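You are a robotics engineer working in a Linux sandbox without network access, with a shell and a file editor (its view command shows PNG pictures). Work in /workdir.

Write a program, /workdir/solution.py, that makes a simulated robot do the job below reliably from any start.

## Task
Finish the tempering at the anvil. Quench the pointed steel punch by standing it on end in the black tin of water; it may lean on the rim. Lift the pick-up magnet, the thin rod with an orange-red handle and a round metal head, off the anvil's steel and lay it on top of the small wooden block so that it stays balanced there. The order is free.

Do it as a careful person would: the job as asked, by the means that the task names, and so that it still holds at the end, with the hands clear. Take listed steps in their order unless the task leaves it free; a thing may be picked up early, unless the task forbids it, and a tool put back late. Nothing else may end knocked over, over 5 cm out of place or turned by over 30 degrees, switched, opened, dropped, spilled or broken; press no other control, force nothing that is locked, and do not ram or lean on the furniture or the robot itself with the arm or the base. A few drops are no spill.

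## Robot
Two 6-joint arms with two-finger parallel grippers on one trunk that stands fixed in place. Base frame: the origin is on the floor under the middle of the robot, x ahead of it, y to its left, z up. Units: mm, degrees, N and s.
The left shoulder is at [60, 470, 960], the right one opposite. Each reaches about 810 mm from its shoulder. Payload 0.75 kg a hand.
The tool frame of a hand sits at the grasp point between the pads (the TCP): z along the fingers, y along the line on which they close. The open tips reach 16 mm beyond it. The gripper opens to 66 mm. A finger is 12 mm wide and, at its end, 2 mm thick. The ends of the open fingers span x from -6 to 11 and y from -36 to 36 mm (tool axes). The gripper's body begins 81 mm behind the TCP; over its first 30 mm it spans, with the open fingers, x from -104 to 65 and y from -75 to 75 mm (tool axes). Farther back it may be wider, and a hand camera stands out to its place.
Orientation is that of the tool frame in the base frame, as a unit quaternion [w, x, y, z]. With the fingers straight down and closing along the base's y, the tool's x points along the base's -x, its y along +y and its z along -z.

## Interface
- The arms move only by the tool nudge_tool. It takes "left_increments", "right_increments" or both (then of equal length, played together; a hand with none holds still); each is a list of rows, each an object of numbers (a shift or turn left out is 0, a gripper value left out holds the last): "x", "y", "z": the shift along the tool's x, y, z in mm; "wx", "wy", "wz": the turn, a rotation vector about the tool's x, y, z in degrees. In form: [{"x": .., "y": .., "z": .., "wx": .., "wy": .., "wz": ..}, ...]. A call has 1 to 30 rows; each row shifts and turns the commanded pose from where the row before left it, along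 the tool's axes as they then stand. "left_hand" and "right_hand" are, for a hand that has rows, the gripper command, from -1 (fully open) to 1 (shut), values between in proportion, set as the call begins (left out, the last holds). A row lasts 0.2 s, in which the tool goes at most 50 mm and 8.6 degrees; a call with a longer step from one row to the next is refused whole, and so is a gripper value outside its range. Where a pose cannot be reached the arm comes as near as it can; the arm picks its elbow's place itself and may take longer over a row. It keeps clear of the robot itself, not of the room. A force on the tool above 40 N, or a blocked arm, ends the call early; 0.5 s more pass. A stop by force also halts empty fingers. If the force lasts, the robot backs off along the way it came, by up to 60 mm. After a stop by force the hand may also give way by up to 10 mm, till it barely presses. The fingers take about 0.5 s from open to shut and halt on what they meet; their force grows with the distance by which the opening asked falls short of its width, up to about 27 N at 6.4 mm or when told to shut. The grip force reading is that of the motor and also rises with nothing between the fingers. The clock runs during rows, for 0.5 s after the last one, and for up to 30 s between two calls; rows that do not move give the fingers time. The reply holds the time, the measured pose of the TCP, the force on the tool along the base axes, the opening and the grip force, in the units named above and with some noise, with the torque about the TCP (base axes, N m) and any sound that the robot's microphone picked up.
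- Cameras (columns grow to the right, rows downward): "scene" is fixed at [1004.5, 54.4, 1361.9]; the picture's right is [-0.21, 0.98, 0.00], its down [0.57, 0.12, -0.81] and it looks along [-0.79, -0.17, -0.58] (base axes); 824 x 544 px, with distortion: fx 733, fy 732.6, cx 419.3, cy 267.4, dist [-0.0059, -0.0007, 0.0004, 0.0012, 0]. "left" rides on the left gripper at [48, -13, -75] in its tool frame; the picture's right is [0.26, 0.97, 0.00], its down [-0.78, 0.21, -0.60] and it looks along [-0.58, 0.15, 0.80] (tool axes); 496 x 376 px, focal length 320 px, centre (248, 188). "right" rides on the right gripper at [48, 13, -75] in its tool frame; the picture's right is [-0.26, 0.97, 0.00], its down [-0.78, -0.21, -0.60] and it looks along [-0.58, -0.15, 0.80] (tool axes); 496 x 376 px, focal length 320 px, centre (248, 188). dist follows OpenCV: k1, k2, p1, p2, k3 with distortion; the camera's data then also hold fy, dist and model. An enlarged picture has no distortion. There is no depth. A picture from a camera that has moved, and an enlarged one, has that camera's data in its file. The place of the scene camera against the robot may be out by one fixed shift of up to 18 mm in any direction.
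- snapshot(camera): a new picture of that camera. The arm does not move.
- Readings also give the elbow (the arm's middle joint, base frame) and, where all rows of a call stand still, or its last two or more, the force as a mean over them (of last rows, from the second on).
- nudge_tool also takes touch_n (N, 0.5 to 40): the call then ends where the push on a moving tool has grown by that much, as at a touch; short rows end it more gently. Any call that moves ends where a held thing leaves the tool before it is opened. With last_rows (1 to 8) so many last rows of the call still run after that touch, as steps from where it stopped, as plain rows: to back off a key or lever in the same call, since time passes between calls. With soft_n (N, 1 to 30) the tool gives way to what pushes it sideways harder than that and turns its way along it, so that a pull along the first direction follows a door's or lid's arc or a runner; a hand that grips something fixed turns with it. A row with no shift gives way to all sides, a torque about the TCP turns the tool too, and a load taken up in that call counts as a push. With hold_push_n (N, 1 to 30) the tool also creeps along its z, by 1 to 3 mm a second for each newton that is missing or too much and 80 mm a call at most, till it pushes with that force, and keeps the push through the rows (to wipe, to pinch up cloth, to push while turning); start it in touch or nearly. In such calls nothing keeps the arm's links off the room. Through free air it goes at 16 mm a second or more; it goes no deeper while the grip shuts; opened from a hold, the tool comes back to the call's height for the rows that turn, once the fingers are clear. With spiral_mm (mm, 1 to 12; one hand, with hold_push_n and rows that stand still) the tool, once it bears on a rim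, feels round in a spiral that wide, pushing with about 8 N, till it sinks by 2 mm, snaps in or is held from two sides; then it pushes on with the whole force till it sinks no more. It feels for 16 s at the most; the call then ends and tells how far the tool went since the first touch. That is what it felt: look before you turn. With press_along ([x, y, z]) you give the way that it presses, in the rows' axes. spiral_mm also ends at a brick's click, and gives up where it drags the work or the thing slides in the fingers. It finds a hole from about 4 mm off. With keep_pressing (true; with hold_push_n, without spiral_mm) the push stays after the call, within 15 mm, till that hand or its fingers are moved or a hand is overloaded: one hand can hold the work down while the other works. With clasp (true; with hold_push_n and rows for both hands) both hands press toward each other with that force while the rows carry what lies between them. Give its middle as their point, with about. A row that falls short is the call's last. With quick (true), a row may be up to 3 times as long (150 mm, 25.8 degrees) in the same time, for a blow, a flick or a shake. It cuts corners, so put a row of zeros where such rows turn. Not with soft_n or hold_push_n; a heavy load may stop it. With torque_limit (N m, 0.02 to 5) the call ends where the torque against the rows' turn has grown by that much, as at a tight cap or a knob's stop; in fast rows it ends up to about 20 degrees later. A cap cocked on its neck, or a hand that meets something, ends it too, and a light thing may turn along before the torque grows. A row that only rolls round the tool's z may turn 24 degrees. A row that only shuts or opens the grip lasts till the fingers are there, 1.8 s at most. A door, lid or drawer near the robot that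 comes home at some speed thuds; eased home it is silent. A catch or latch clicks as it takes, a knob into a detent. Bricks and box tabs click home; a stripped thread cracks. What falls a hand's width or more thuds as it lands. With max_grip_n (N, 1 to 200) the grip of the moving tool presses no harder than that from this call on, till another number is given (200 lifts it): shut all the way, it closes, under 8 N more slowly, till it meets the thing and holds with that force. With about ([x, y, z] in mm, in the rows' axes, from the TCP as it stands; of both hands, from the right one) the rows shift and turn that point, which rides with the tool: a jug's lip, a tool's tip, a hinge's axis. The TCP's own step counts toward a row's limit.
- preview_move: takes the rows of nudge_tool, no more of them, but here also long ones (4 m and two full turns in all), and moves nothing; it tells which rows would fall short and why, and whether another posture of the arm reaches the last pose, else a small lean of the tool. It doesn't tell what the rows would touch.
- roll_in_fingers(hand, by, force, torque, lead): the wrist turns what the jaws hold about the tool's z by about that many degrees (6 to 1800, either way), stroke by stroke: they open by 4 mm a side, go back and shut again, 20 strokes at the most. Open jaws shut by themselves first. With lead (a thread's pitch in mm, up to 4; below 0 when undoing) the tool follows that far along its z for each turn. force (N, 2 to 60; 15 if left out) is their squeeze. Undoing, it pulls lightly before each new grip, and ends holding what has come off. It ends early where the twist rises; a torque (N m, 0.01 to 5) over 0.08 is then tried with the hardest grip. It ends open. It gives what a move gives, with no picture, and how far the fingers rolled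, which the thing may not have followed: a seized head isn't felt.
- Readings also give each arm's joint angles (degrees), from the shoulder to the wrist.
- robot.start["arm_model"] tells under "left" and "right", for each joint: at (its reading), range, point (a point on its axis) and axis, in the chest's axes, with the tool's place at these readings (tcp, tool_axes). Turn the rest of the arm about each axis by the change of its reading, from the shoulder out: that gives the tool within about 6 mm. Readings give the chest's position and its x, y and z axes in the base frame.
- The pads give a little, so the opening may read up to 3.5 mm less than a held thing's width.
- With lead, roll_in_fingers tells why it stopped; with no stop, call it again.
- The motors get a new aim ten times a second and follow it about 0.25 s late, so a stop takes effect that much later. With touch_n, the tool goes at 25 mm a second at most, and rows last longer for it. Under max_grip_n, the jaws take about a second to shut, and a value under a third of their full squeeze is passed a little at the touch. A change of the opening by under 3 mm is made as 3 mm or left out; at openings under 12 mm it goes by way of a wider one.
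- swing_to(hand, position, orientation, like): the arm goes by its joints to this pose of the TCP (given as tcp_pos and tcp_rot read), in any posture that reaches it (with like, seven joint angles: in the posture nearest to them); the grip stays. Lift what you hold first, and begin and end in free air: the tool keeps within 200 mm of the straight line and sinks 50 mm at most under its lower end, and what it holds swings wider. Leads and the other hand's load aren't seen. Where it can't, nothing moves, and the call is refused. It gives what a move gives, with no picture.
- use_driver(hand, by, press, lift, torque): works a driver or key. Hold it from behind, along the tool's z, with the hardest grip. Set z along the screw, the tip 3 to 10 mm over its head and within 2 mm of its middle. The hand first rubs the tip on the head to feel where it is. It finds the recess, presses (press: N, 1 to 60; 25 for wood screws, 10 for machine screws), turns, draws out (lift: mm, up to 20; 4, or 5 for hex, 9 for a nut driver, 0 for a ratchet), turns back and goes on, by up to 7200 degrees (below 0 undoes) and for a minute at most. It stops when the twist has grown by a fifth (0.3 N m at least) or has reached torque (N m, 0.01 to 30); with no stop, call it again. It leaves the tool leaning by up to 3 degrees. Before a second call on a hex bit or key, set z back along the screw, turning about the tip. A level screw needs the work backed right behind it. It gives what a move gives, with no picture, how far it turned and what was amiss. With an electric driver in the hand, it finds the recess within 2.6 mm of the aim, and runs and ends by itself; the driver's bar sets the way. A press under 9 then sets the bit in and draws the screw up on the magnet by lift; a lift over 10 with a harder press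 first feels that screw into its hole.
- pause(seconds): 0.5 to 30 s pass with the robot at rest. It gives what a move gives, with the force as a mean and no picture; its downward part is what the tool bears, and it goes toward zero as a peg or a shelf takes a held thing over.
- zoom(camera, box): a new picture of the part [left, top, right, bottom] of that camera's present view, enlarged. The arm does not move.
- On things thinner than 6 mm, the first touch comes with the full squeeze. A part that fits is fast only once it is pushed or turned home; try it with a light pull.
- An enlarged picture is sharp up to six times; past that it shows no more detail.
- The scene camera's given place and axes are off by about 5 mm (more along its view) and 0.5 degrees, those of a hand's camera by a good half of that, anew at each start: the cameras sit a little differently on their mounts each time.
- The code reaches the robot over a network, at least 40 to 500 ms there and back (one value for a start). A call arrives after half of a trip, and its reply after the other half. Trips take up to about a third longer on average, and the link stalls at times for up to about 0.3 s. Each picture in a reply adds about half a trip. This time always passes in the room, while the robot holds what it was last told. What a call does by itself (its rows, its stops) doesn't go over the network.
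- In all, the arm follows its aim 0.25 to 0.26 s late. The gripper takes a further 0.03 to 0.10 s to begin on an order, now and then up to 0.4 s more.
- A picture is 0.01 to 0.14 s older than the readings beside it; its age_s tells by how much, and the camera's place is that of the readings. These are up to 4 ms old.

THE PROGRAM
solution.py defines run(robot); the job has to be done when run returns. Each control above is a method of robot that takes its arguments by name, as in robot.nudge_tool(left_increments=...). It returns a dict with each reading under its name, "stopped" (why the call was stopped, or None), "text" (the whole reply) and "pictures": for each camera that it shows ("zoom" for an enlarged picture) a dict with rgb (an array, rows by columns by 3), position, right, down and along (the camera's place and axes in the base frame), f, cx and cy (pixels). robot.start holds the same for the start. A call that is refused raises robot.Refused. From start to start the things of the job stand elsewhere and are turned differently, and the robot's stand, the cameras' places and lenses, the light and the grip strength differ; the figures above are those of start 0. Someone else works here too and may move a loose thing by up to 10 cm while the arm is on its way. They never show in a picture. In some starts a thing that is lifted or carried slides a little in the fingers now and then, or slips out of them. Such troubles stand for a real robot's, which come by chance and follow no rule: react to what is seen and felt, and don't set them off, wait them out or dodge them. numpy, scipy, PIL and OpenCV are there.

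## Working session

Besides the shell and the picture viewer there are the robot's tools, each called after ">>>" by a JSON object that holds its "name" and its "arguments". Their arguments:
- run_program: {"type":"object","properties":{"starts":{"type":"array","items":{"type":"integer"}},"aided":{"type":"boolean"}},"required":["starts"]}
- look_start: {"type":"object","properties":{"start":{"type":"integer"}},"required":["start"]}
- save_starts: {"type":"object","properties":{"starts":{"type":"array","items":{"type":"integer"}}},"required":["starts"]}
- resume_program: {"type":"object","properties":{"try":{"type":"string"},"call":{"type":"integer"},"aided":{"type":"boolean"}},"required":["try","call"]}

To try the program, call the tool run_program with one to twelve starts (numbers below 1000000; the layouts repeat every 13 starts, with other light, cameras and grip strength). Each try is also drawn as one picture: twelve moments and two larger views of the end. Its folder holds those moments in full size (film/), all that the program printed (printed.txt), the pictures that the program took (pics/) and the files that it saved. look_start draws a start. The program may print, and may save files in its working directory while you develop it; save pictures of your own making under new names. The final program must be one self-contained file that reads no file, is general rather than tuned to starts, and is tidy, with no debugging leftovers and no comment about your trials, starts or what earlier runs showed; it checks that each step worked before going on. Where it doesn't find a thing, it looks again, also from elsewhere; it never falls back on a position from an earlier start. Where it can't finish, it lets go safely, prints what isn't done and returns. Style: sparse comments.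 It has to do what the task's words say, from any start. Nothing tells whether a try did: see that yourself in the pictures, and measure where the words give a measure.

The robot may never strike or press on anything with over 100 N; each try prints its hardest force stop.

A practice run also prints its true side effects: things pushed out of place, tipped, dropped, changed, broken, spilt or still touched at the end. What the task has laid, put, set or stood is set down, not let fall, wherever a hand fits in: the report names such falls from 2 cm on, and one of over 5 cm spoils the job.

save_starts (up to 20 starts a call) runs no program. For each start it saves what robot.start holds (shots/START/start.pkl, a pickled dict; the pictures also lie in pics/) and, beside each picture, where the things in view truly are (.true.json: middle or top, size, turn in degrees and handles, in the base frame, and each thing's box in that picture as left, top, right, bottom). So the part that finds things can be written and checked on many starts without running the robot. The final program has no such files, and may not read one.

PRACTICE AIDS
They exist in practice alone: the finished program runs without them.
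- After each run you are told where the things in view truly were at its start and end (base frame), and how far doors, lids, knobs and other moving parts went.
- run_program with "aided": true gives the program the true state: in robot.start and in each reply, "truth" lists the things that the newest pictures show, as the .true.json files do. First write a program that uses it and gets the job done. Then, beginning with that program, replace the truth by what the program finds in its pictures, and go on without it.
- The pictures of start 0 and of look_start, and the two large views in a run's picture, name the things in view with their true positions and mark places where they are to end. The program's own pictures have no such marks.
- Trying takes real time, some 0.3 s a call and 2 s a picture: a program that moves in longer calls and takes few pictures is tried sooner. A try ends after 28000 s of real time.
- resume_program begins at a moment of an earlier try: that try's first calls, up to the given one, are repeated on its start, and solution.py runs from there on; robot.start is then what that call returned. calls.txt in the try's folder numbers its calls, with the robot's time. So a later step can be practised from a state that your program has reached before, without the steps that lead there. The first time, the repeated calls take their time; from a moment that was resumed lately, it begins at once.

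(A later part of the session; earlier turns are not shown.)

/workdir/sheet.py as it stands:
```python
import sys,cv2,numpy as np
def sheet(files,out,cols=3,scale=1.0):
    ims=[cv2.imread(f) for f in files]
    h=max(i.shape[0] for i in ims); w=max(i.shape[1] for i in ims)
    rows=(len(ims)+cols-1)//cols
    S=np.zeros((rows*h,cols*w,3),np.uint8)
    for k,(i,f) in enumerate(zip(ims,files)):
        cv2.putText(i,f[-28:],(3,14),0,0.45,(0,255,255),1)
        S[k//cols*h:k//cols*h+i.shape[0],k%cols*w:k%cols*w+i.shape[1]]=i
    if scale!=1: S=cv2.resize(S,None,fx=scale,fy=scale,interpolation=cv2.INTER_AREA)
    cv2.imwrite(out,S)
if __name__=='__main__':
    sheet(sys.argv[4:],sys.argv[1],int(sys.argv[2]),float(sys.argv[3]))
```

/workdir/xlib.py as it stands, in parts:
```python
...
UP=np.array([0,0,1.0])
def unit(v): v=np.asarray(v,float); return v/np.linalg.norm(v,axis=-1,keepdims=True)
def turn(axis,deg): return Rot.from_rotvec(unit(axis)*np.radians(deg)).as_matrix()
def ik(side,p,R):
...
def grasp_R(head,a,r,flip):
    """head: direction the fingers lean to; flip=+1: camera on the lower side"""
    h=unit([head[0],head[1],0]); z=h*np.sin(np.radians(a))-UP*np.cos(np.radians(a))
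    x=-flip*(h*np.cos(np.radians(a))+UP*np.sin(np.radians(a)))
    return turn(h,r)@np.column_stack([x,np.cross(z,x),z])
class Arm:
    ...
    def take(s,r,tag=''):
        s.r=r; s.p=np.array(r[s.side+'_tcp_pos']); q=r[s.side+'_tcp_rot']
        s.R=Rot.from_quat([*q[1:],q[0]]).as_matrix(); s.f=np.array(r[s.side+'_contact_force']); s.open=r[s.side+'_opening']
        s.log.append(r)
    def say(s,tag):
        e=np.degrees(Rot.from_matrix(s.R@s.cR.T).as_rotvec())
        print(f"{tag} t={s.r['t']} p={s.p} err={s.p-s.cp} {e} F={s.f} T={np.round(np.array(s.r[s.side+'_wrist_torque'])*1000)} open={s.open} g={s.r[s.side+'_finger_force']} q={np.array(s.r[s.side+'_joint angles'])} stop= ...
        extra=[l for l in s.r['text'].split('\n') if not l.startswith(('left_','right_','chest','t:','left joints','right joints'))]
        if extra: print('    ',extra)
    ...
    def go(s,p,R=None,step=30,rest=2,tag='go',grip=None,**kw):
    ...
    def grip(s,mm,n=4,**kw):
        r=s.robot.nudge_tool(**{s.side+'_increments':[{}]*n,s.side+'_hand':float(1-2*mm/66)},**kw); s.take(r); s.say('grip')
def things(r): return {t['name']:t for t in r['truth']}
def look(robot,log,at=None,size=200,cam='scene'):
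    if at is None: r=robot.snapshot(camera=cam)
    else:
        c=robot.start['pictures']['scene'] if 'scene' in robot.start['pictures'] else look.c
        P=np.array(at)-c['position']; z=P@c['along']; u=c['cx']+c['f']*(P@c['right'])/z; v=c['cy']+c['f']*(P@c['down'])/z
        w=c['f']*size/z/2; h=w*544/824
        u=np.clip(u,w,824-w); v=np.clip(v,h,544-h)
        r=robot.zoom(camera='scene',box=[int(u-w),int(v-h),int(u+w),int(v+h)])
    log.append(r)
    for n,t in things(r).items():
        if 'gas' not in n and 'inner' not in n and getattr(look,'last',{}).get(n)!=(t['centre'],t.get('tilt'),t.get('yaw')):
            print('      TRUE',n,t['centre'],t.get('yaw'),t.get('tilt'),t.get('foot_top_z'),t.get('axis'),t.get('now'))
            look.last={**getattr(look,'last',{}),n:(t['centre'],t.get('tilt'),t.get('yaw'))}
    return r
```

View /workdir/v/a.png

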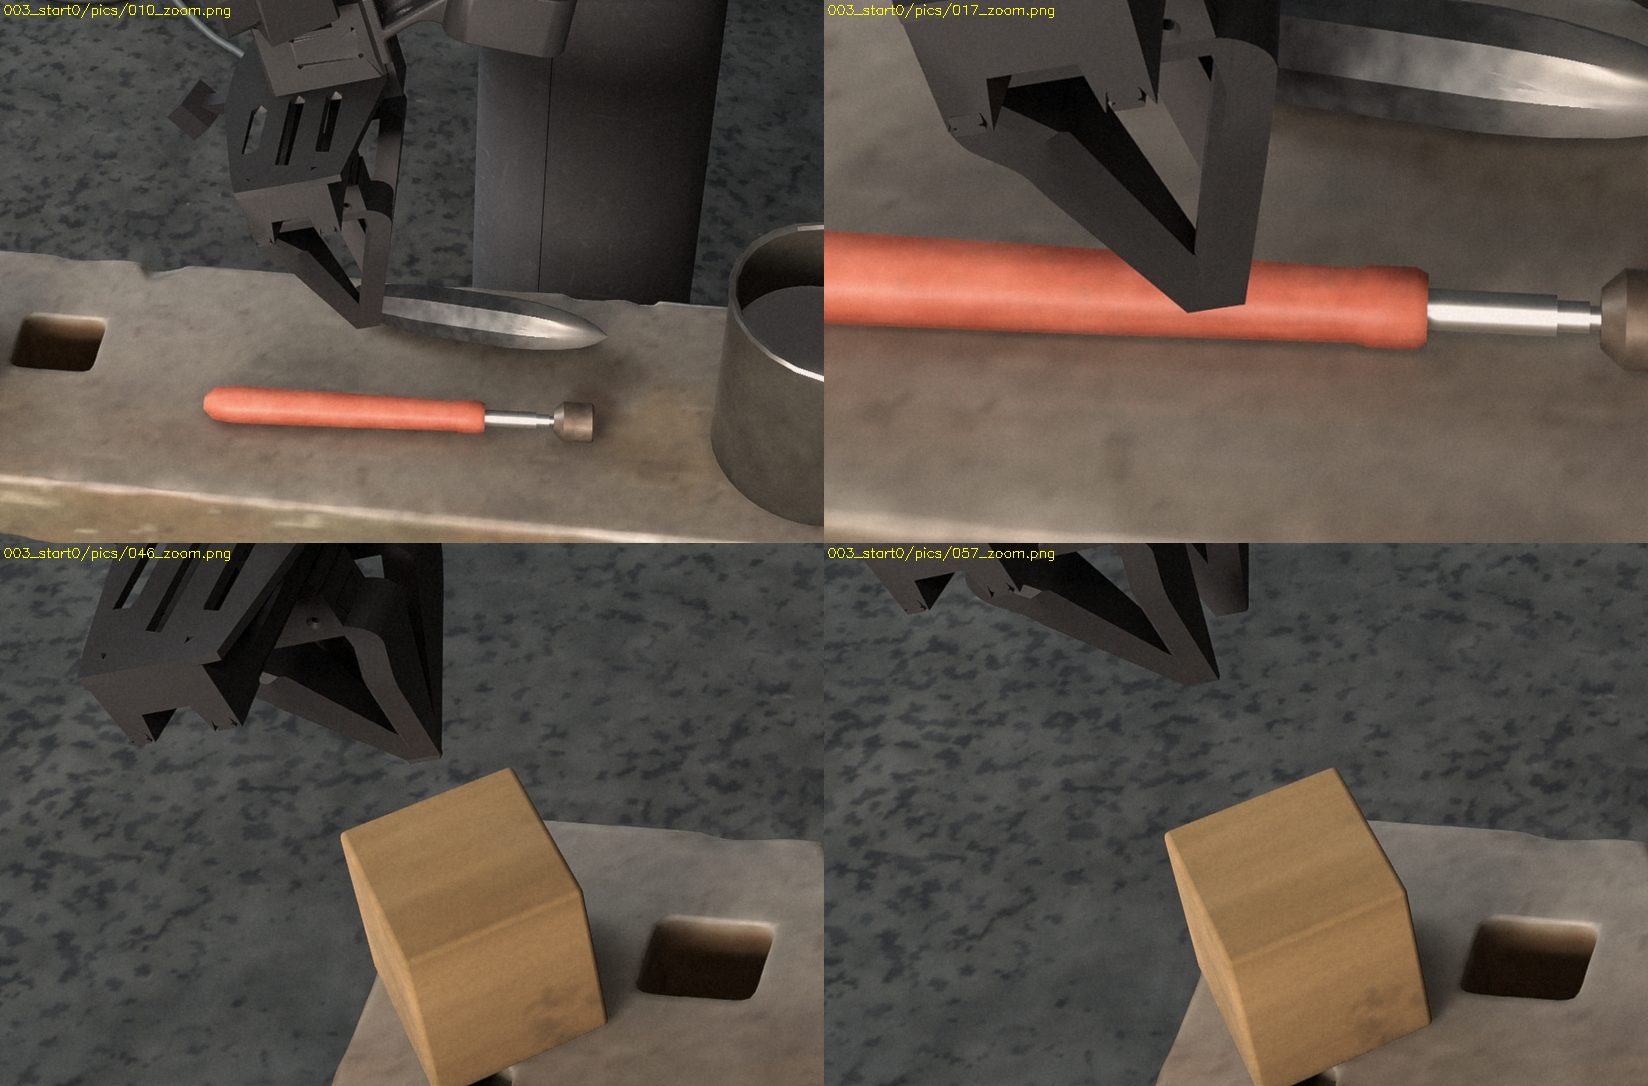

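View /workdir/v/b.png

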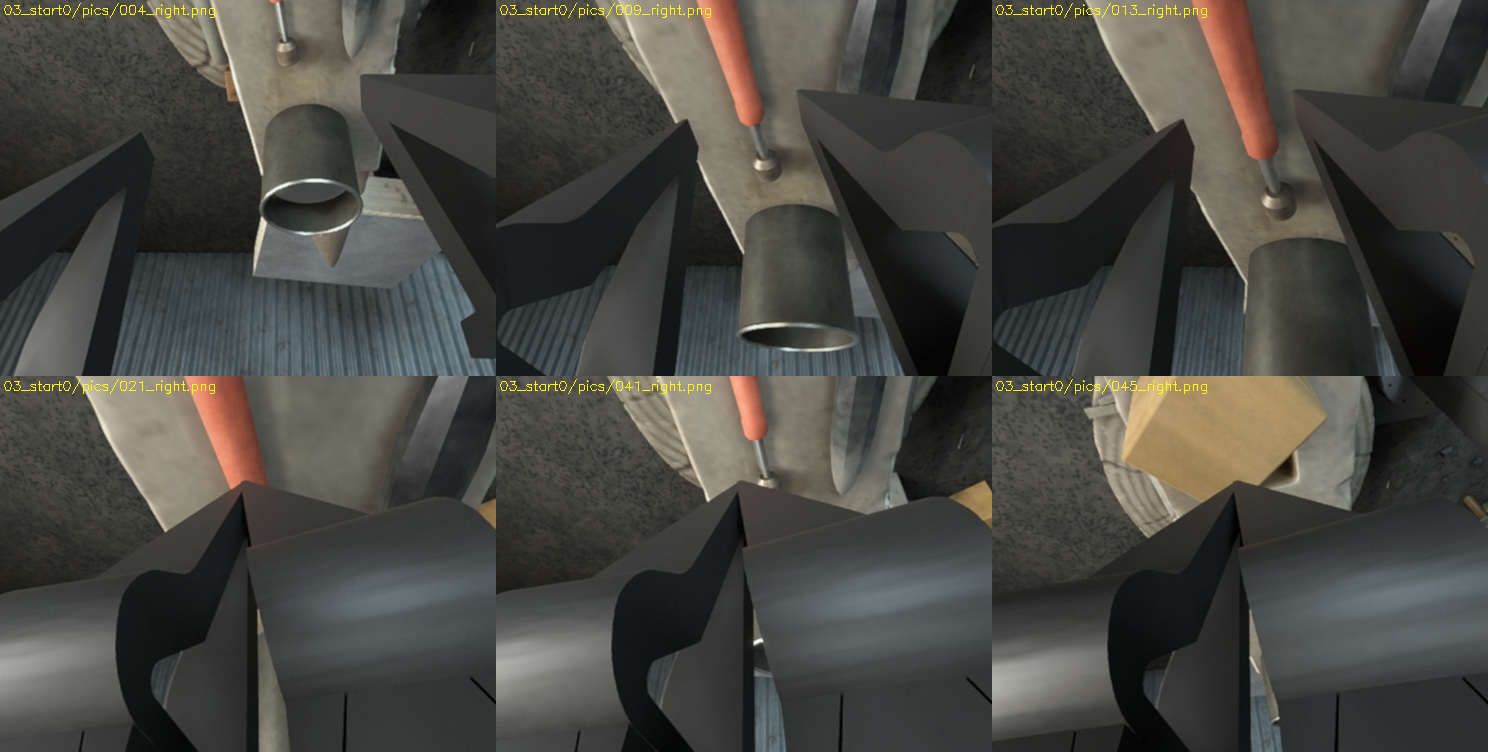

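```bash
cd /workdir; python3 - <<'E'
s=open('xlib.py').read()
s=s.replace("def things(r):","""    def press(s,n,rows=5,along=-UP,**kw):
        r=s.robot.nudge_tool(**{s.side+'_increments':[{}]*rows},hold_push_n=n,press_along=[float(v) for v in s.R.T@along],**kw); s.take(r); s.say('press')
def things(r):""")
s=s.replace("if 'gas' not in n and 'inner' not in n and","if n in ('stout centre punch','old tin','pick-up magnet','timber block','magnet handle') and")
open('xlib.py','w').write(s)
E
cat > e.py <<'E'
def run(robot):
    log=[]
    try: body(robot,log)
    finally: pickle.dump(log,open('log.pkl','wb'))
def body(robot,log):
    T=things(robot.start); A=Arm(robot,'right',log); L=Arm(robot,'left',log)
    L.go(L.p+[-20,150,60])
    h=unit(T['magnet handle']['axis']); c=np.array(T['magnet handle']['handles'][0])
    g=c+h*38; R=grasp_R(h,15,-10,1); z=R[:,2]
    tip=g-UP*7   # fingertips at the anvil
    p=tip-16*z
    A.go(p+UP*160,R)
    A.go(p+UP*50,R,grip=0)
    A.go(p+UP*12,R,step=10); look(robot,log,cam='right')
    A.press(3); look(robot,log,p,140)
    A.press(3); look(robot,log,p,140)
    A.press(3,rows=10); look(robot,log,cam='right')
    A.go(A.cp); A.cp=A.p.copy()
    A.grip(0); look(robot,log,cam='right'); look(robot,log,p,200)
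    p=A.p.copy()
    for dz in (15,22,28,35,45,60,100):
        A.go(p+UP*dz,R,step=3,rest=3); look(robot,log,p+UP*dz*.5,240)
    look(robot,log,cam='right')
    b=np.array(T['timber block']['centre']); b[2]=780
    R2=grasp_R(h,15,0,1)
    p2=b+UP*2-16*R2[:,2]
    A.go(p2+UP*50,R2); A.go(p2+UP*15,R2); look(robot,log,cam='right'); look(robot,log,p2,240)
    A.press(2); A.press(2); look(robot,log,p2,240); look(robot,log,cam='right')
    A.grip(26); look(robot,log,p2,240)
    A.go(A.cp+UP*70,step=8); look(robot,log,p2,240)
    robot.pause(seconds=3); look(robot,log,p2,240)
E
cat xlib.py e.py > solution.py
```

```text
(no output)
```

>>> {"name": "run_program", "arguments": {"starts": [0], "aided": true}}

```text
start 0: the program ran to its end; ended at 67 s after 44 calls; force stops 0; side effects: none; picture: runs/004_start0/film.png
truly, at the start (base frame, mm): stout centre punch middle [445.0, -20.0, 731.0], turned 90.0 degrees; old tin middle [478.0, 128.0, 764.0], turned -156.0 degrees; pick-up magnet middle [498.0, -11.0, 728.0], turned 6.0 degrees; timber block middle [514.0, -268.0, 750.0], turned 133.0 degrees; gas forge plug middle [512.0, -505.0, 930.0], turned 90.0 degrees; magnet inner tube middle [502.0, -39.0, 728.0], slid to 74.0 (shut 0.0, open 74.0); magnet handle middle [505.0, -67.0, 728.0], slid to 85.0 (shut 0.0, open 85.0); gas forge cord middle [615.0, -531.0, 820.0]
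truly, at the end (base frame, mm): stout centre punch middle [445.0, -20.0, 731.0], turned 90.0 degrees; old tin middle [478.0, 128.0, 764.0], turned -156.0 degrees; pick-up magnet middle [510.0, -239.0, 788.0], turned 3.0 degrees; timber block middle [514.0, -268.0, 750.0], turned 133.0 degrees; magnet inner tube middle [511.0, -268.0, 788.0], slid to 74.0 (shut 0.0, open 74.0); magnet handle middle [512.0, -296.0, 788.0], slid to 85.0 (shut 0.0, open 85.0); gas forge plug middle [512.0, -505.0, 930.0], turned 90.0 degrees; gas forge cord middle [615.0, -531.0, 820.0]; tapered drift middle [564.0, -160.0, 437.0], turned 8.0 degrees; small file middle [591.0, -136.0, 436.0], turned 2.0 degrees
truly, parts that move: magnet inner tube slides from 0 (shut) to 74 (open) mm: 74 at the start, 74 to 74 on the way, 74 at the end; magnet handle slides from 0 (shut) to 85 (open) mm: 85 at the start, 85 to 85 on the way, 85 at the end
] stop=None
      TRUE pick-up magnet [492.0, -13.0, 755.0] 11.0 89 [744.0, 766.0] None None
      TRUE magnet handle [499.0, -70.0, 756.0] None None None [-0.12, 0.99, -0.02] 85.0
go t=44.1 p=[493.1 -38.3 805.8] err=[ -7.9  -3.5 -34. ] [-1.9  1.8  0.1] F=[-0.2 -0.6 -8.9] T=[ 270. -200.  -20.] open=14.1 g=27.1 q=[ 42.8  53.6   0.   54.2   7.5  58.2 -59.1] stop=None
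      TRUE pick-up magnet [492.0, -13.0, 794.0] 11.0 89 [783.0, 805.0] None None
      TRUE magnet handle [500.0, -70.0, 795.0] None None None [-0.12, 0.99, -0.02] 85.0
      TRUE pick-up magnet [493.0, -13.0, 794.0] 11.0 89 [783.0, 805.0] None None
go t=48.0 p=[ 508.5 -269.7  825.7] err=[ -6.    2.4 -21.8] [-0.5  1.5  0. ] F=[19.8  7.2 -7.6] T=[ -60. -360.  -60.] open=14.1 g=27.2 q=[ 18.1  35.9   0.   83.9  17.   60.  -87.7] stop=None
go t=49.7 p=[ 513.9 -268.   811.2] err=[-0.6  4.1 -1.3] [ 0.3 -0.4  0.1] F=[3.3 1.4 5.6] T=[-180.  300.  160.] open=14.1 g=27.1 q=[ 18.1  37.2   0.   84.7  17.9  56.1 -89.4] stop=None
      TRUE pick-up magnet [511.0, -239.0, 801.0] 3.0 92 [789.0, 814.0] None None
      TRUE magnet handle [518.0, -296.0, 800.0] None None None [-0.12, 0.99, 0.03] 85.0
press t=52.6 p=[ 514.  -268.2  804.5] err=[-0.5  3.9 -8. ] [ 0.3 -0.4  0.1] F=[4.3 0.7 5.7] T=[-150.  330.  120.] open=14.1 g=27.1 q=[ 18.1  37.9   0.   85.   18.1  55.2 -89.8] stop=None
press t=54.4 p=[ 514.7 -268.1  798.9] err=[  0.2   4.  -13.6] [ 0.3 -0.6  0. ] F=[2.6 1.4 8.4] T=[-330.  320.  100.] open=14.1 g=27.3 q=[ 18.1  38.5   0.   85.1  18.3  54.4 -90.1] stop=None
      TRUE pick-up magnet [512.0, -239.0, 789.0] 3.0 92 [777.0, 801.0] None None
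      TRUE magnet handle [519.0, -296.0, 788.0] None None None [-0.12, 0.99, 0.03] 85.0
      TRUE pick-up magnet [512.0, -239.0, 789.0] 3.0 91 [777.0, 801.0] None None
grip t=58.2 p=[ 514.6 -267.6  798.8] err=[  0.1   4.5 -13.7] [ 0.5 -0.7  0.3] F=[4.  1.8 0.8] T=[-170.  270.  110.] open=26.0 g=0.0 q=[ 18.1  38.5   0.   85.1  18.5  54.2 -90.5] stop=None
      TRUE pick-up magnet [511.0, -239.0, 788.0] 7.0 90 [777.0, 798.0] None None
      TRUE magnet handle [518.0, -296.0, 788.0] None None None [-0.11, 0.99, 0.0] 85.0
go t=61.8 p=[ 504.2 -270.8  842.6] err=[-10.3   1.3 -39.9] [-0.5  2.2  0.3] F=[-2.1 -0.2 -9.7] T=[ 140. -330.  -90.] open=26.0 g=0.0 q=[ 18.1  34.    0.   83.8  16.9  62.8 -87.2] stop=None
      TRUE pick-up magnet [510.0, -239.0, 788.0] 3.0 90 [777.0, 798.0] None None
      TRUE magnet handle [512.0, -296.0, 788.0] None None None [-0.04, 1.0, 0.0] 85.0
```

```bash
cd /workdir; D=$(ls -d runs/* | tail -1); cut -c1-200 $D/printed.txt | sed 's/ q=\[.*\] stop/ stop/' | head -40; ls $D/pics/*.png | tr '\n' ' ' | sed "s#$D/pics/##g"
```

```text
go t=2.3 p=[ 322.5  238.3 1048.8] err=[ 0.6 -4.6 -4.5] [0.2 0.7 0.1] F=[ 13.3 -12.7   6.1] T=[100. 100.  20.] open=65.9 g=0.1 stop=None
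go t=6.2 p=[500.  -39.1 899.4] err=[ 2.1 -3.3  3.2] [-0.2 -0.1 -0.4] F=[-23.5 -21.3  -3.2] T=[ 150. -340.  -80.] open=65.9 g=0.0 stop=None
go t=8.2 p=[502.3 -35.  793.8] err=[4.4 0.8 7.6] [ 0.  -0.7 -0. ] F=[5.8 4.6 5.1] T=[-340.  200.   40.] open=33.1 g=0.0 stop=None
go t=10.3 p=[501.4 -35.2 754.3] err=[3.5 0.6 6.1] [ 0.  -0.6 -0.1] F=[3.9 1.  4.6] T=[-310.  200.  100.] open=33.1 g=0.1 stop=None
      TRUE stout centre punch [445.0, -20.0, 731.0] 90.0 0 [720.0, 742.0] None None
      TRUE old tin [478.0, 128.0, 764.0] -156.0 0 [720.0, 808.0] None None
      TRUE pick-up magnet [498.0, -11.0, 728.0] 6.0 90 [717.0, 739.0] None None
      TRUE timber block [514.0, -268.0, 750.0] 133.0 0 [720.0, 780.0] None None
      TRUE magnet handle [505.0, -67.0, 728.0] None None None [-0.13, 0.99, 0.0] 85.0
press t=12.7 p=[499.7 -36.8 740.2] err=[ 1.8 -1.  -8. ] [-0.4 -0.2 -0.1] F=[-11.2 -11.9   9.6] T=[-380.  390.   70.] open=33.2 g=0.7 stop=None
press t=15.1 p=[499.9 -36.7 740.2] err=[ 2.  -0.9 -8. ] [-0.4 -0.3  0.1] F=[ -9.5 -10.7   9.3] T=[-310.  220.   70.] open=33.6 g=1.7 stop=None
press t=18.4 p=[500.  -36.7 740.2] err=[ 2.1 -0.9 -8. ] [-0.4 -0.3  0.1] F=[-9.2 -7.9  9.1] T=[-200.  160.  100.] open=33.8 g=2.6 stop=None
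go t=20.4 p=[500.1 -36.6 740.2] err=[ 2.2 -0.8 -8. ] [-0.4 -0.3  0.1] F=[-8.  -8.5 10.1] T=[-200.  160.   60.] open=33.8 g=2.7 stop=None
grip t=22.3 p=[501.  -34.8 739.8] err=[ 0.9  1.8 -0.4] [ 0.2 -0.7 -0. ] F=[-8.3 -8.8  6.8] T=[ -50. -100.   10.] open=14.1 g=26.5 stop=None
      TRUE pick-up magnet [501.0, -9.0, 728.0] 6.0 90 [718.0, 738.0] None None
      TRUE magnet handle [508.0, -66.0, 728.0] None None None [-0.12, 0.99, 0.0] 85.0
go t=25.9 p=[497.3 -36.5 740.2] err=[ -3.7  -1.7 -14.6] [-0.7  0.6 -0.3] F=[-13.2 -12.1   0.2] T=[ 260. -220. -110.] open=14.1 g=27.5 stop=None
      TRUE pick-up magnet [497.0, -11.0, 728.0] 7.0 90 [718.0, 739.0] None None
      TRUE magnet handle [504.0, -68.0, 729.0] None None None [-0.12, 0.99, 0.0] 85.0
go t=28.4 p=[495.6 -37.2 740.4] err=[ -5.4  -2.4 -21.4] [-1.   0.9 -0.1] F=[-0.9 -0.4 -4.6] T=[ 310. -180. -100.] open=14.1 g=27.0 stop=None
      TRUE pick-up magnet [495.0, -12.0, 729.0] 8.0 90 [718.0, 739.0] None None
      TRUE magnet handle [502.0, -69.0, 729.0] None None None [-0.12, 0.99, -0.01] 85.0
go t=31.0 p=[494.8 -38.2 740.9] err=[ -6.2  -3.4 -26.9] [-1.3  1.3 -0.2] F=[13.6 12.6 -9.2] T=[ 290. -160.  -80.] open=14.1 g=27.3 stop=None
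      TRUE pick-up magnet [494.0, -13.0, 729.0] 9.0 89 [718.0, 740.0] None None
      TRUE magnet handle [501.0, -70.0, 729.0] None None None [-0.12, 0.99, -0.01] 85.0
go t=33.6 p=[494.  -38.4 743.9] err=[ -7.   -3.6 -30.9] [-1.6  1.4 -0. ] F=[14.2 11.7 -9.5] T=[ 270. -210.  -50.] open=14.1 g=27.5 stop=None
      TRUE pick-up magnet [493.0, -13.0, 732.0] 10.0 89 [721.0, 743.0] None None
      TRUE magnet handle [500.0, -70.0, 733.0] None None None [-0.12, 0.99, -0.01] 85.0
go t=36.3 p=[493.8 -38.1 753.5] err=[ -7.2  -3.3 -31.3] [-1.6  1.5  0.1] F=[ 15.5  14.  -10. ] T=[ 280. -190.  -60.] open=14.1 g=27.0 stop=None
      TRUE pick-up magnet [493.0, -13.0, 741.0] 10.0 89 [731.0, 752.0] None None
      TRUE magnet handle [500.0, -70.0, 742.0] None None None [-0.12, 0.99, -0.01] 85.0
go t=39.3 p=[492.5 -38.9 766.7] err=[ -8.5  -4.1 -33.1] [-1.8  1.9  0.1] F=[ 1.4  2.2 -9.4] T=[ 250. -200.  -90.] open=14.1 g=26.5 stop=None
      TRUE pick-up magnet [492.0, -13.0, 755.0] 11.0 89 [744.0, 766.0] None None
      TRUE magnet handle [499.0, -70.0, 756.0] None None None [-0.12, 0.99, -0.02] 85.0
go t=44.1 p=[493.1 -38.3 805.8] err=[ -7.9  -3.5 -34. ] [-1.9  1.8  0.1] F=[-0.2 -0.6 -8.9] T=[ 270. -200.  -20.] open=14.1 g=27.1 stop=None
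      TRUE pick-up magnet [492.0, -13.0, 794.0] 11.0 89 [783.0, 805.0] None None
      TRUE magnet handle [500.0, -70.0, 795.0] None None None [-0.12, 0.99, -0.02] 85.0
      TRUE pick-up magnet [493.0, -13.0, 794.0] 11.0 89 [783.0, 805.0] None None
go t=48.0 p=[ 508.5 -269.7  825.7] err=[ -6.    2.4 -21.8] [-0.5  1.5  0. ] F=[19.8  7.2 -7.6] T=[ -60. -360.  -60.] open=14.1 g=27.2 stop=None
go t=49.7 p=[ 513.9 -268.   811.2] err=[-0.6  4.1 -1.3] [ 0.3 -0.4  0.1] F=[3.3 1.4 5.6] T=[-180.  300.  160.] open=14.1 g=27.1 stop=None
000_left.png 000_right.png 000_scene.png 006_right.png 009_zoom.png 011_zoom.png 014_right.png 017_right.png 018_zoom.png 021_zoom.png 023_zoom.png 026_zoom.png 028_zoom.png 031_zoom.png 033_zoom.png 036_zoom.png 037_right.png 041_right.png 042_zoom.png 045_zoom.png 047_right.png 049_zoom.png 052_zoom.png 054_zoom.png 
```

```bash
cd /workdir; python3 - <<'E'
s=open('xlib.py').read()
s=s.replace("def things(r):","""    def down(s,most=40,step=4,lag=4):
        z0=s.p[2]; c0=s.cp[2]
        while c0-s.cp[2]<most:
            s.go(s.cp-UP*step,step=2,rest=1,tag='down')
            if (c0-s.cp[2])-(z0-s.p[2])>lag: return True
    def swing(s,p,R,like=None):
        q=Rot.from_matrix(R).as_quat(); kw={} if like is None else {'like':[float(v) for v in like]}
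        r=s.robot.swing_to(hand=s.side,position=[float(v) for v in p],orientation=[float(q[3]),*map(float,q[:3])],**kw); s.take(r); s.cp,s.cR=np.array(p,float),R; s.say('swing')
def things(r):""")
open('xlib.py','w').write(s)
E
cat > e.py <<'E'
def run(robot):
    log=[]
    try: body(robot,log)
    finally: pickle.dump(log,open('log.pkl','wb'))
def body(robot,log):
    T=things(robot.start); A=Arm(robot,'right',log); L=Arm(robot,'left',log)
    L.go(L.p+[-20,200,60])
    c=robot.start['pictures']['scene']; p=np.array([480,-120,880.]); v=unit(p+UP*60-c['position'])
    z=unit(-UP+v*v[2])
    for y in (-v,np.cross(z,v)):
        R=np.column_stack([np.cross(y,z),y,z])
        A.go(p,R); look(robot,log,p-z*80,480)
    h=np.array([0,1.,0]); cpos=np.array(T['stout centre punch']['centre'])
    R=grasp_R(h,35,0,1); z=R[:,2]
    p=cpos-h*28+UP*8-h*3
    print(ik('right',p,R))
    A.go(p+UP*120,R,grip=-0.4)
    A.go(p+UP*45,R); look(robot,log,cam='right')
    A.go(p+UP*6,R,step=10); look(robot,log,cam='right')
    A.down(); look(robot,log,p,200);look(robot,log,cam='right')
    A.grip(0); look(robot,log,cam='right'); look(robot,log,p,200)
    p=A.p.copy()
    A.go(p+UP*35,R,step=4); look(robot,log,p+UP*10,200)
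    A.go(p+UP*170,R,step=15); look(robot,log,p+UP*140,300);look(robot,log,cam='right')
    tin=np.array(T['old tin']['centre']); az=unit([tin[0]-60,tin[1]+470,0])
    R2=grasp_R(az,55,0,-1)
    p2=np.array([tin[0],tin[1],815.])
    print(ik('right',p2+UP*130,R2),ik('right',p2,R2))
    A.go(A.cp+UP*50,R@turn(UP,90)); A.go(A.cp,R@turn(UP,179)); 
    A.go(p2+UP*130,R2); look(robot,log,p2+UP*70,400);look(robot,log,cam='right')
    A.go(p2+UP*60,R2,step=10); look(robot,log,p2+UP*30,300);look(robot,log,cam='right')
    A.go(p2+UP*10,R2,step=10); look(robot,log,p2,300)
    A.down(); look(robot,log,p2,240);look(robot,log,cam='right')
    A.grip(30); look(robot,log,p2,240)
    A.grip(45); look(robot,log,p2,240)
    A.go(A.cp+UP*50-R2[:,2]*60,step=8); look(robot,log,p2,240)
    robot.pause(seconds=5); look(robot,log,p2,240)
E
cat xlib.py e.py > solution.py
cat > last.sh <<'E'
D=$(ls -d runs/* | tail -1); cut -c1-220 $D/printed.txt | sed 's/ T=\[[^]]*\]//; s/ stop=None//; s/None//g; s/  */ /g' | head -${1:-80}; echo $D; ls $D/pics/*.png | tr '\n' ' ' | sed "s#$D/pics/##g"
E
```

```text
(no output)
```

>>> {"name": "run_program", "arguments": {"starts": [0], "aided": true}}

```text
start 0: the program ran to its end; ended at 77 s after 48 calls; force stops 0; side effects: none; picture: runs/005_start0/film.png
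truly, at the start (base frame, mm): stout centre punch middle [445.0, -20.0, 731.0], turned 90.0 degrees; old tin middle [478.0, 128.0, 764.0], turned -156.0 degrees; pick-up magnet middle [498.0, -11.0, 728.0], turned 6.0 degrees; timber block middle [514.0, -268.0, 750.0], turned 133.0 degrees; gas forge plug middle [512.0, -505.0, 930.0], turned 90.0 degrees; magnet inner tube middle [502.0, -39.0, 728.0], slid to 74.0 (shut 0.0, open 74.0); magnet handle middle [505.0, -67.0, 728.0], slid to 85.0 (shut 0.0, open 85.0); gas forge cord middle [615.0, -531.0, 820.0]
truly, at the end (base frame, mm): stout centre punch middle [481.0, 109.0, 770.0], turned 19.0 degrees; old tin middle [477.0, 117.0, 764.0], turned -165.0 degrees; pick-up magnet middle [498.0, -11.0, 728.0], turned 6.0 degrees; timber block middle [514.0, -268.0, 750.0], turned 133.0 degrees; magnet inner tube middle [502.0, -39.0, 728.0], slid to 74.0 (shut 0.0, open 74.0); magnet handle middle [505.0, -67.0, 728.0], slid to 85.0 (shut 0.0, open 85.0)
truly, parts that move: magnet inner tube slides from 0 (shut) to 74 (open) mm: 74 at the start, 74 to 74 on the way, 74 at the end; magnet handle slides from 0 (shut) to 85 (open) mm: 85 at the start, 85 to 85 on the way, 85 at the end
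0 91 [843.0, 960.0] None None
      TRUE stout centre punch [488.0, 119.0, 902.0] -20.0 91 [843.0, 961.0] None None
go t=51.7 p=[479.3 121.9 877.6] err=[ 1.3 -6.1  2.6] [-0.8  0.3  1.3] F=[3.1 4.2 3.9] T=[-420.  180.   60.] open=21.3 g=26.6 q=[ 54.2  54.3   0.   53.7   5.2  18.  173.5] stop=None
      TRUE stout centre punch [491.0, 123.0, 839.0] -1.0 92 [780.0, 898.0] None None
      TRUE stout centre punch [491.0, 123.0, 839.0] -2.0 92 [780.0, 898.0] None None
go t=55.0 p=[478.9 121.4 823.9] err=[ 0.9 -6.6 -1.1] [-1.1  0.6  1.5] F=[-4.8 -4.6  3.8] T=[-380.  200.   80.] open=21.3 g=26.8 q=[ 54.2  59.4   0.   54.2   7.9  12.9 170.7] stop=None
      TRUE stout centre punch [491.0, 122.0, 786.0] -5.0 92 [727.0, 845.0] None None
down t=57.0 p=[479.  121.6 821.8] err=[ 1.  -6.4  0.8] [-0.9  0.4  1.5] F=[1.6 1.7 2.4] T=[-300.  270.   40.] open=21.3 g=26.9 q=[ 54.2  59.6   0.   54.2   8.5  12.3 170.1] stop=None
down t=58.5 p=[479.1 121.6 819.6] err=[ 1.1 -6.4  2.6] [-0.8  0.2  1.6] F=[-6.3 -6.3  5.4] T=[-400.  270.   90.] open=21.3 g=27.2 q=[ 54.2  59.9   0.   54.2   8.7  11.8 169.9] stop=None
down t=59.9 p=[479.5 122.1 819.5] err=[ 1.5 -5.9  6.5] [-0.6  0.1  1.5] F=[-8.1 -8.1  7.3] T=[-370.  240.   80.] open=21.3 g=27.0 q=[ 54.2  60.    0.   54.2   9.3  11.4 169.2] stop=None
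      TRUE stout centre punch [492.0, 123.0, 782.0] -7.0 92 [723.0, 841.0] None None
      TRUE stout centre punch [492.0, 123.0, 782.0] -8.0 92 [723.0, 841.0] None None
grip t=62.8 p=[480.  122.2 819. ] err=[ 2.  -5.8  6. ] [-0.5 -0.   1.4] F=[-2.2 -3.2  5.3] T=[-250.  350.   20.] open=30.4 g=0.5 q=[ 54.2  60.1   0.   54.2   9.3  11.2 169.3] stop=None
      TRUE stout centre punch [485.0, 118.0, 770.0] 32.0 125 [716.0, 825.0] None None
      TRUE old tin [478.0, 127.0, 764.0] -156.0 0 [720.0, 808.0] None None
grip t=65.2 p=[477.6 123.8 819.1] err=[-0.4 -4.2  6.1] [-0.3  0.   1.8] F=[-5.  -3.   6.1] T=[-410.  140.   40.] open=45.2 g=0.0 q=[ 54.3  60.1   0.   54.2  10.2  11.2 168.4] stop=None
      TRUE stout centre punch [484.0, 119.0, 770.0] 30.0 126 [716.0, 824.0] None None
      TRUE old tin [478.0, 127.0, 764.0] -155.0 0 [720.0, 808.0] None None
go t=69.6 p=[451.4  81.1 876. ] err=[  1.6  -6.6 -21.4] [-1.8  1.3  1.6] F=[15.  16.2 -8.5] T=[ 290. -140. -110.] open=45.4 g=0.1 q=[ 54.   43.8   0.   73.7  12.3   9.8 166.3] stop=None
      TRUE stout centre punch [481.0, 109.0, 770.0] 19.0 127 [716.0, 824.0] None None
      TRUE old tin [477.0, 117.0, 764.0] -165.0 0 [720.0, 808.0] None None
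```

```bash
cd /workdir; bash last.sh 30
```

```text
go t=2.5 p=[ 323.7 286.7 1048.6] err=[ 1.8 -6.2 -4.7] [0. 0.7 0. ] F=[ 13.4 -10.4 4.7] open=65.9 g=0.1 q=[34.6 -6.4 0. 99.5 0.3 88.1 34.5]
go t=6.0 p=[ 481.6 -123.5 883.4] err=[ 1.6 -3.5 3.4] [-0.3 0.2 -0.3] F=[ -9.9 -10.4 3. ] open=65.9 g=0.0 q=[ 45.2 25.6 0. 97. -35.7 28.2 144.4]
 TRUE stout centre punch [445.0, -20.0, 731.0] 90.0 0 [720.0, 742.0] 
 TRUE old tin [478.0, 128.0, 764.0] -156.0 0 [720.0, 808.0] 
 TRUE pick-up magnet [498.0, -11.0, 728.0] 6.0 90 [717.0, 739.0] 
 TRUE timber block [514.0, -268.0, 750.0] 133.0 0 [720.0, 780.0] 
 TRUE magnet handle [505.0, -67.0, 728.0] [-0.13, 0.99, 0.0] 85.0
go t=10.2 p=[ 481.2 -120.1 884.5] err=[ 1.2 -0.1 4.5] [ 0.1 -0.2 -0.3] F=[-5.6 -6.7 2.7] open=65.9 g=0.1 q=[ 45.6 25.7 0. 96.9 -36.7 27.9 55.7]
[ 38.3 50.4 0. 82. 51. 35.4 -91.2]
go t=13.8 p=[444.3 -51.6 861.5] err=[-0.7 -0.6 2.5] [-0.3 -0.5 -0.1] F=[-16.6 -11. 2.6] open=46.0 g=0.1 q=[ 38.5 36.1 0. 82.1 38.5 45.2 -75.2]
go t=15.7 p=[447.7 -48.8 792.4] err=[2.7 2.2 8.4] [ 0.3 -0.8 0. ] F=[4.7 3. 5.4] open=46.0 g=0.0 q=[ 38.5 44. 0. 82.6 45.6 38.5 -84.7]
go t=18.3 p=[443.9 -51.4 748.6] err=[-1.1 -0.4 3.6] [-0.2 -0.1 0.1] F=[-13.1 -10.5 7.3] open=46.0 g=0.0 q=[ 38.4 49.1 0. 82.5 49.5 35.9 -89.7]
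down t=20.3 p=[444.1 -51.5 744.8] err=[-0.9 -0.5 3.8] [-0.2 0.1 0.1] F=[-12.8 -10.1 8.1] open=46.0 g=0.0 q=[ 38.4 49.6 0. 82.3 49.9 35.7 -90.1]
down t=21.8 p=[444.5 -51.5 741.1] err=[-0.5 -0.5 4.1] [-0.2 -0.1 0.1] F=[-12.3 -8.5 7.3] open=46.0 g=0.1 q=[ 38.4 50.1 0. 82.2 50.4 35.5 -90.7]
down t=23.2 p=[445.2 -51.3 738.7] err=[ 0.2 -0.3 5.7] [-0.1 -0.2 0. ] F=[-8.6 -6.6 6. ] open=46.0 g=0.0 q=[ 38.4 50.4 0. 82.1 50.8 35.1 -91.3]
down t=24.7 p=[445.4 -51.5 736.3] err=[ 0.4 -0.5 7.3] [-0.1 -0.3 -0.2] F=[-11.6 -10. 9.7] open=45.6 g=0.0 q=[ 38.3 50.8 0. 82. 51.2 34.9 -91.6]
down t=26.1 p=[447.6 -50.2 736. ] err=[ 2.6 0.8 11. ] [ 0.2 -0.3 -0.1] F=[-18.7 -15.2 14.9] open=45.0 g=0.0 q=[ 38.2 51.1 0. 81.4 51.4 35.1 -91.9]
grip t=29.1 p=[450. -50.1 735.6] err=[ 5. 0.9 10.6] [ 0.4 -0.6 -0.3] F=[-7. -8.3 10.5] open=21.5 g=27.2 q=[ 38.1 51.3 0. 81.1 51.6 34.9 -92.1]
 TRUE stout centre punch [451.0, -18.0, 731.0] 97.0 0 [720.0, 742.0] 
go t=33.8 p=[444.8 -54.7 747.6] err=[ -5.2 -4.6 -23. ] [-1.7 1.4 0.2] F=[ 14.1 12.8 -14.4] open=21.5 g=27.1 q=[ 38.2 49.5 0. 81. 46.1 37.9 -85.9]
 TRUE stout centre punch [445.0, -23.0, 742.0] 96.0 2 [730.0, 754.0] 
go t=37.4 p=[445.4 -53.8 879. ] err=[ -4.6 -3.7 -26.6] [-2.3 2. 0.1] F=[ -1.5 -0.7 -12.6] open=21.5 g=27.4 q=[ 38.2 35.9 0. 78. 34.5 51.4 -69.7]
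 TRUE stout centre punch [445.0, -24.0, 873.0] 96.0 3 [860.0, 886.0] 
[ 55. 50.5 0. 48.2 -0. 26.3 180. ] [ 55. 61.3 0. 52.7 -0. 11. -180. ]
go t=42.1 p=[447.7 -51.9 930.1] err=[ -2.3 -1.8 -25.5] [-2. 2.3 -0. ] F=[ -0.9 0.7 -11.2] open=21.5 g=26.7 q=[38.1 32.8 0. 73.1 32. 58.1 25.3]
go t=45.8 p=[450.2 -52. 932.8] err=[ 0.2 -1.9 -22.8] [-1.7 1.5 0.2] F=[14. 11.4 -6.1] open=21.7 g=27.1 q=[ 38. 32.7 0. 72.9 31.9 57.9 113.9]
go t=48.0 p=[476. 118.5 937.9] err=[-2. -9.5 -7.1] [-1.7 1. 1.4] F=[-16.7 -24. -1.8] open=21.7 g=26.9 q=[ 54.3 49.2 0. 50.9 3.7 26.9 175.2]
 ['right hand out of reach, approached as far as the arm can: row 7 (row 7: joint 6 at its end (1 is at the shoulder); short by 5.0 mm and 2.0 degrees)']
 TRUE stout centre punch [488.0, 119.0, 902.0] -21.0 91 [843.0, 960.0] 
 TRUE stout centre punch [488.0, 119.0, 902.0] -20.0 91 [843.0, 961.0] 
runs/005_start0
000_left.png 000_right.png 000_scene.png 004_zoom.png 006_zoom.png 010_right.png 012_right.png 020_zoom.png 021_right.png 023_right.png 024_zoom.png 027_zoom.png 029_zoom.png 030_right.png 036_zoom.png 037_right.png 039_zoom.png 040_right.png 043_zoom.png 047_zoom.png 049_right.png 051_zoom.png 053_zoom.png 056_zoom.png 059_zoom.png 
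```

```bash
cd /workdir; P=runs/005_start0/pics; python3 sheet.py v/a.png 2 1 $P/004_zoom.png $P/006_zoom.png $P/020_zoom.png $P/047_zoom.png $P/051_zoom.png $P/059_zoom.png; python3 sheet.py v/b.png 3 0.8 $P/010_right.png $P/012_right.png $P/021_right.png $P/030_right.png $P/037_right.png $P/040_right.png
```

```text
(no output)
```

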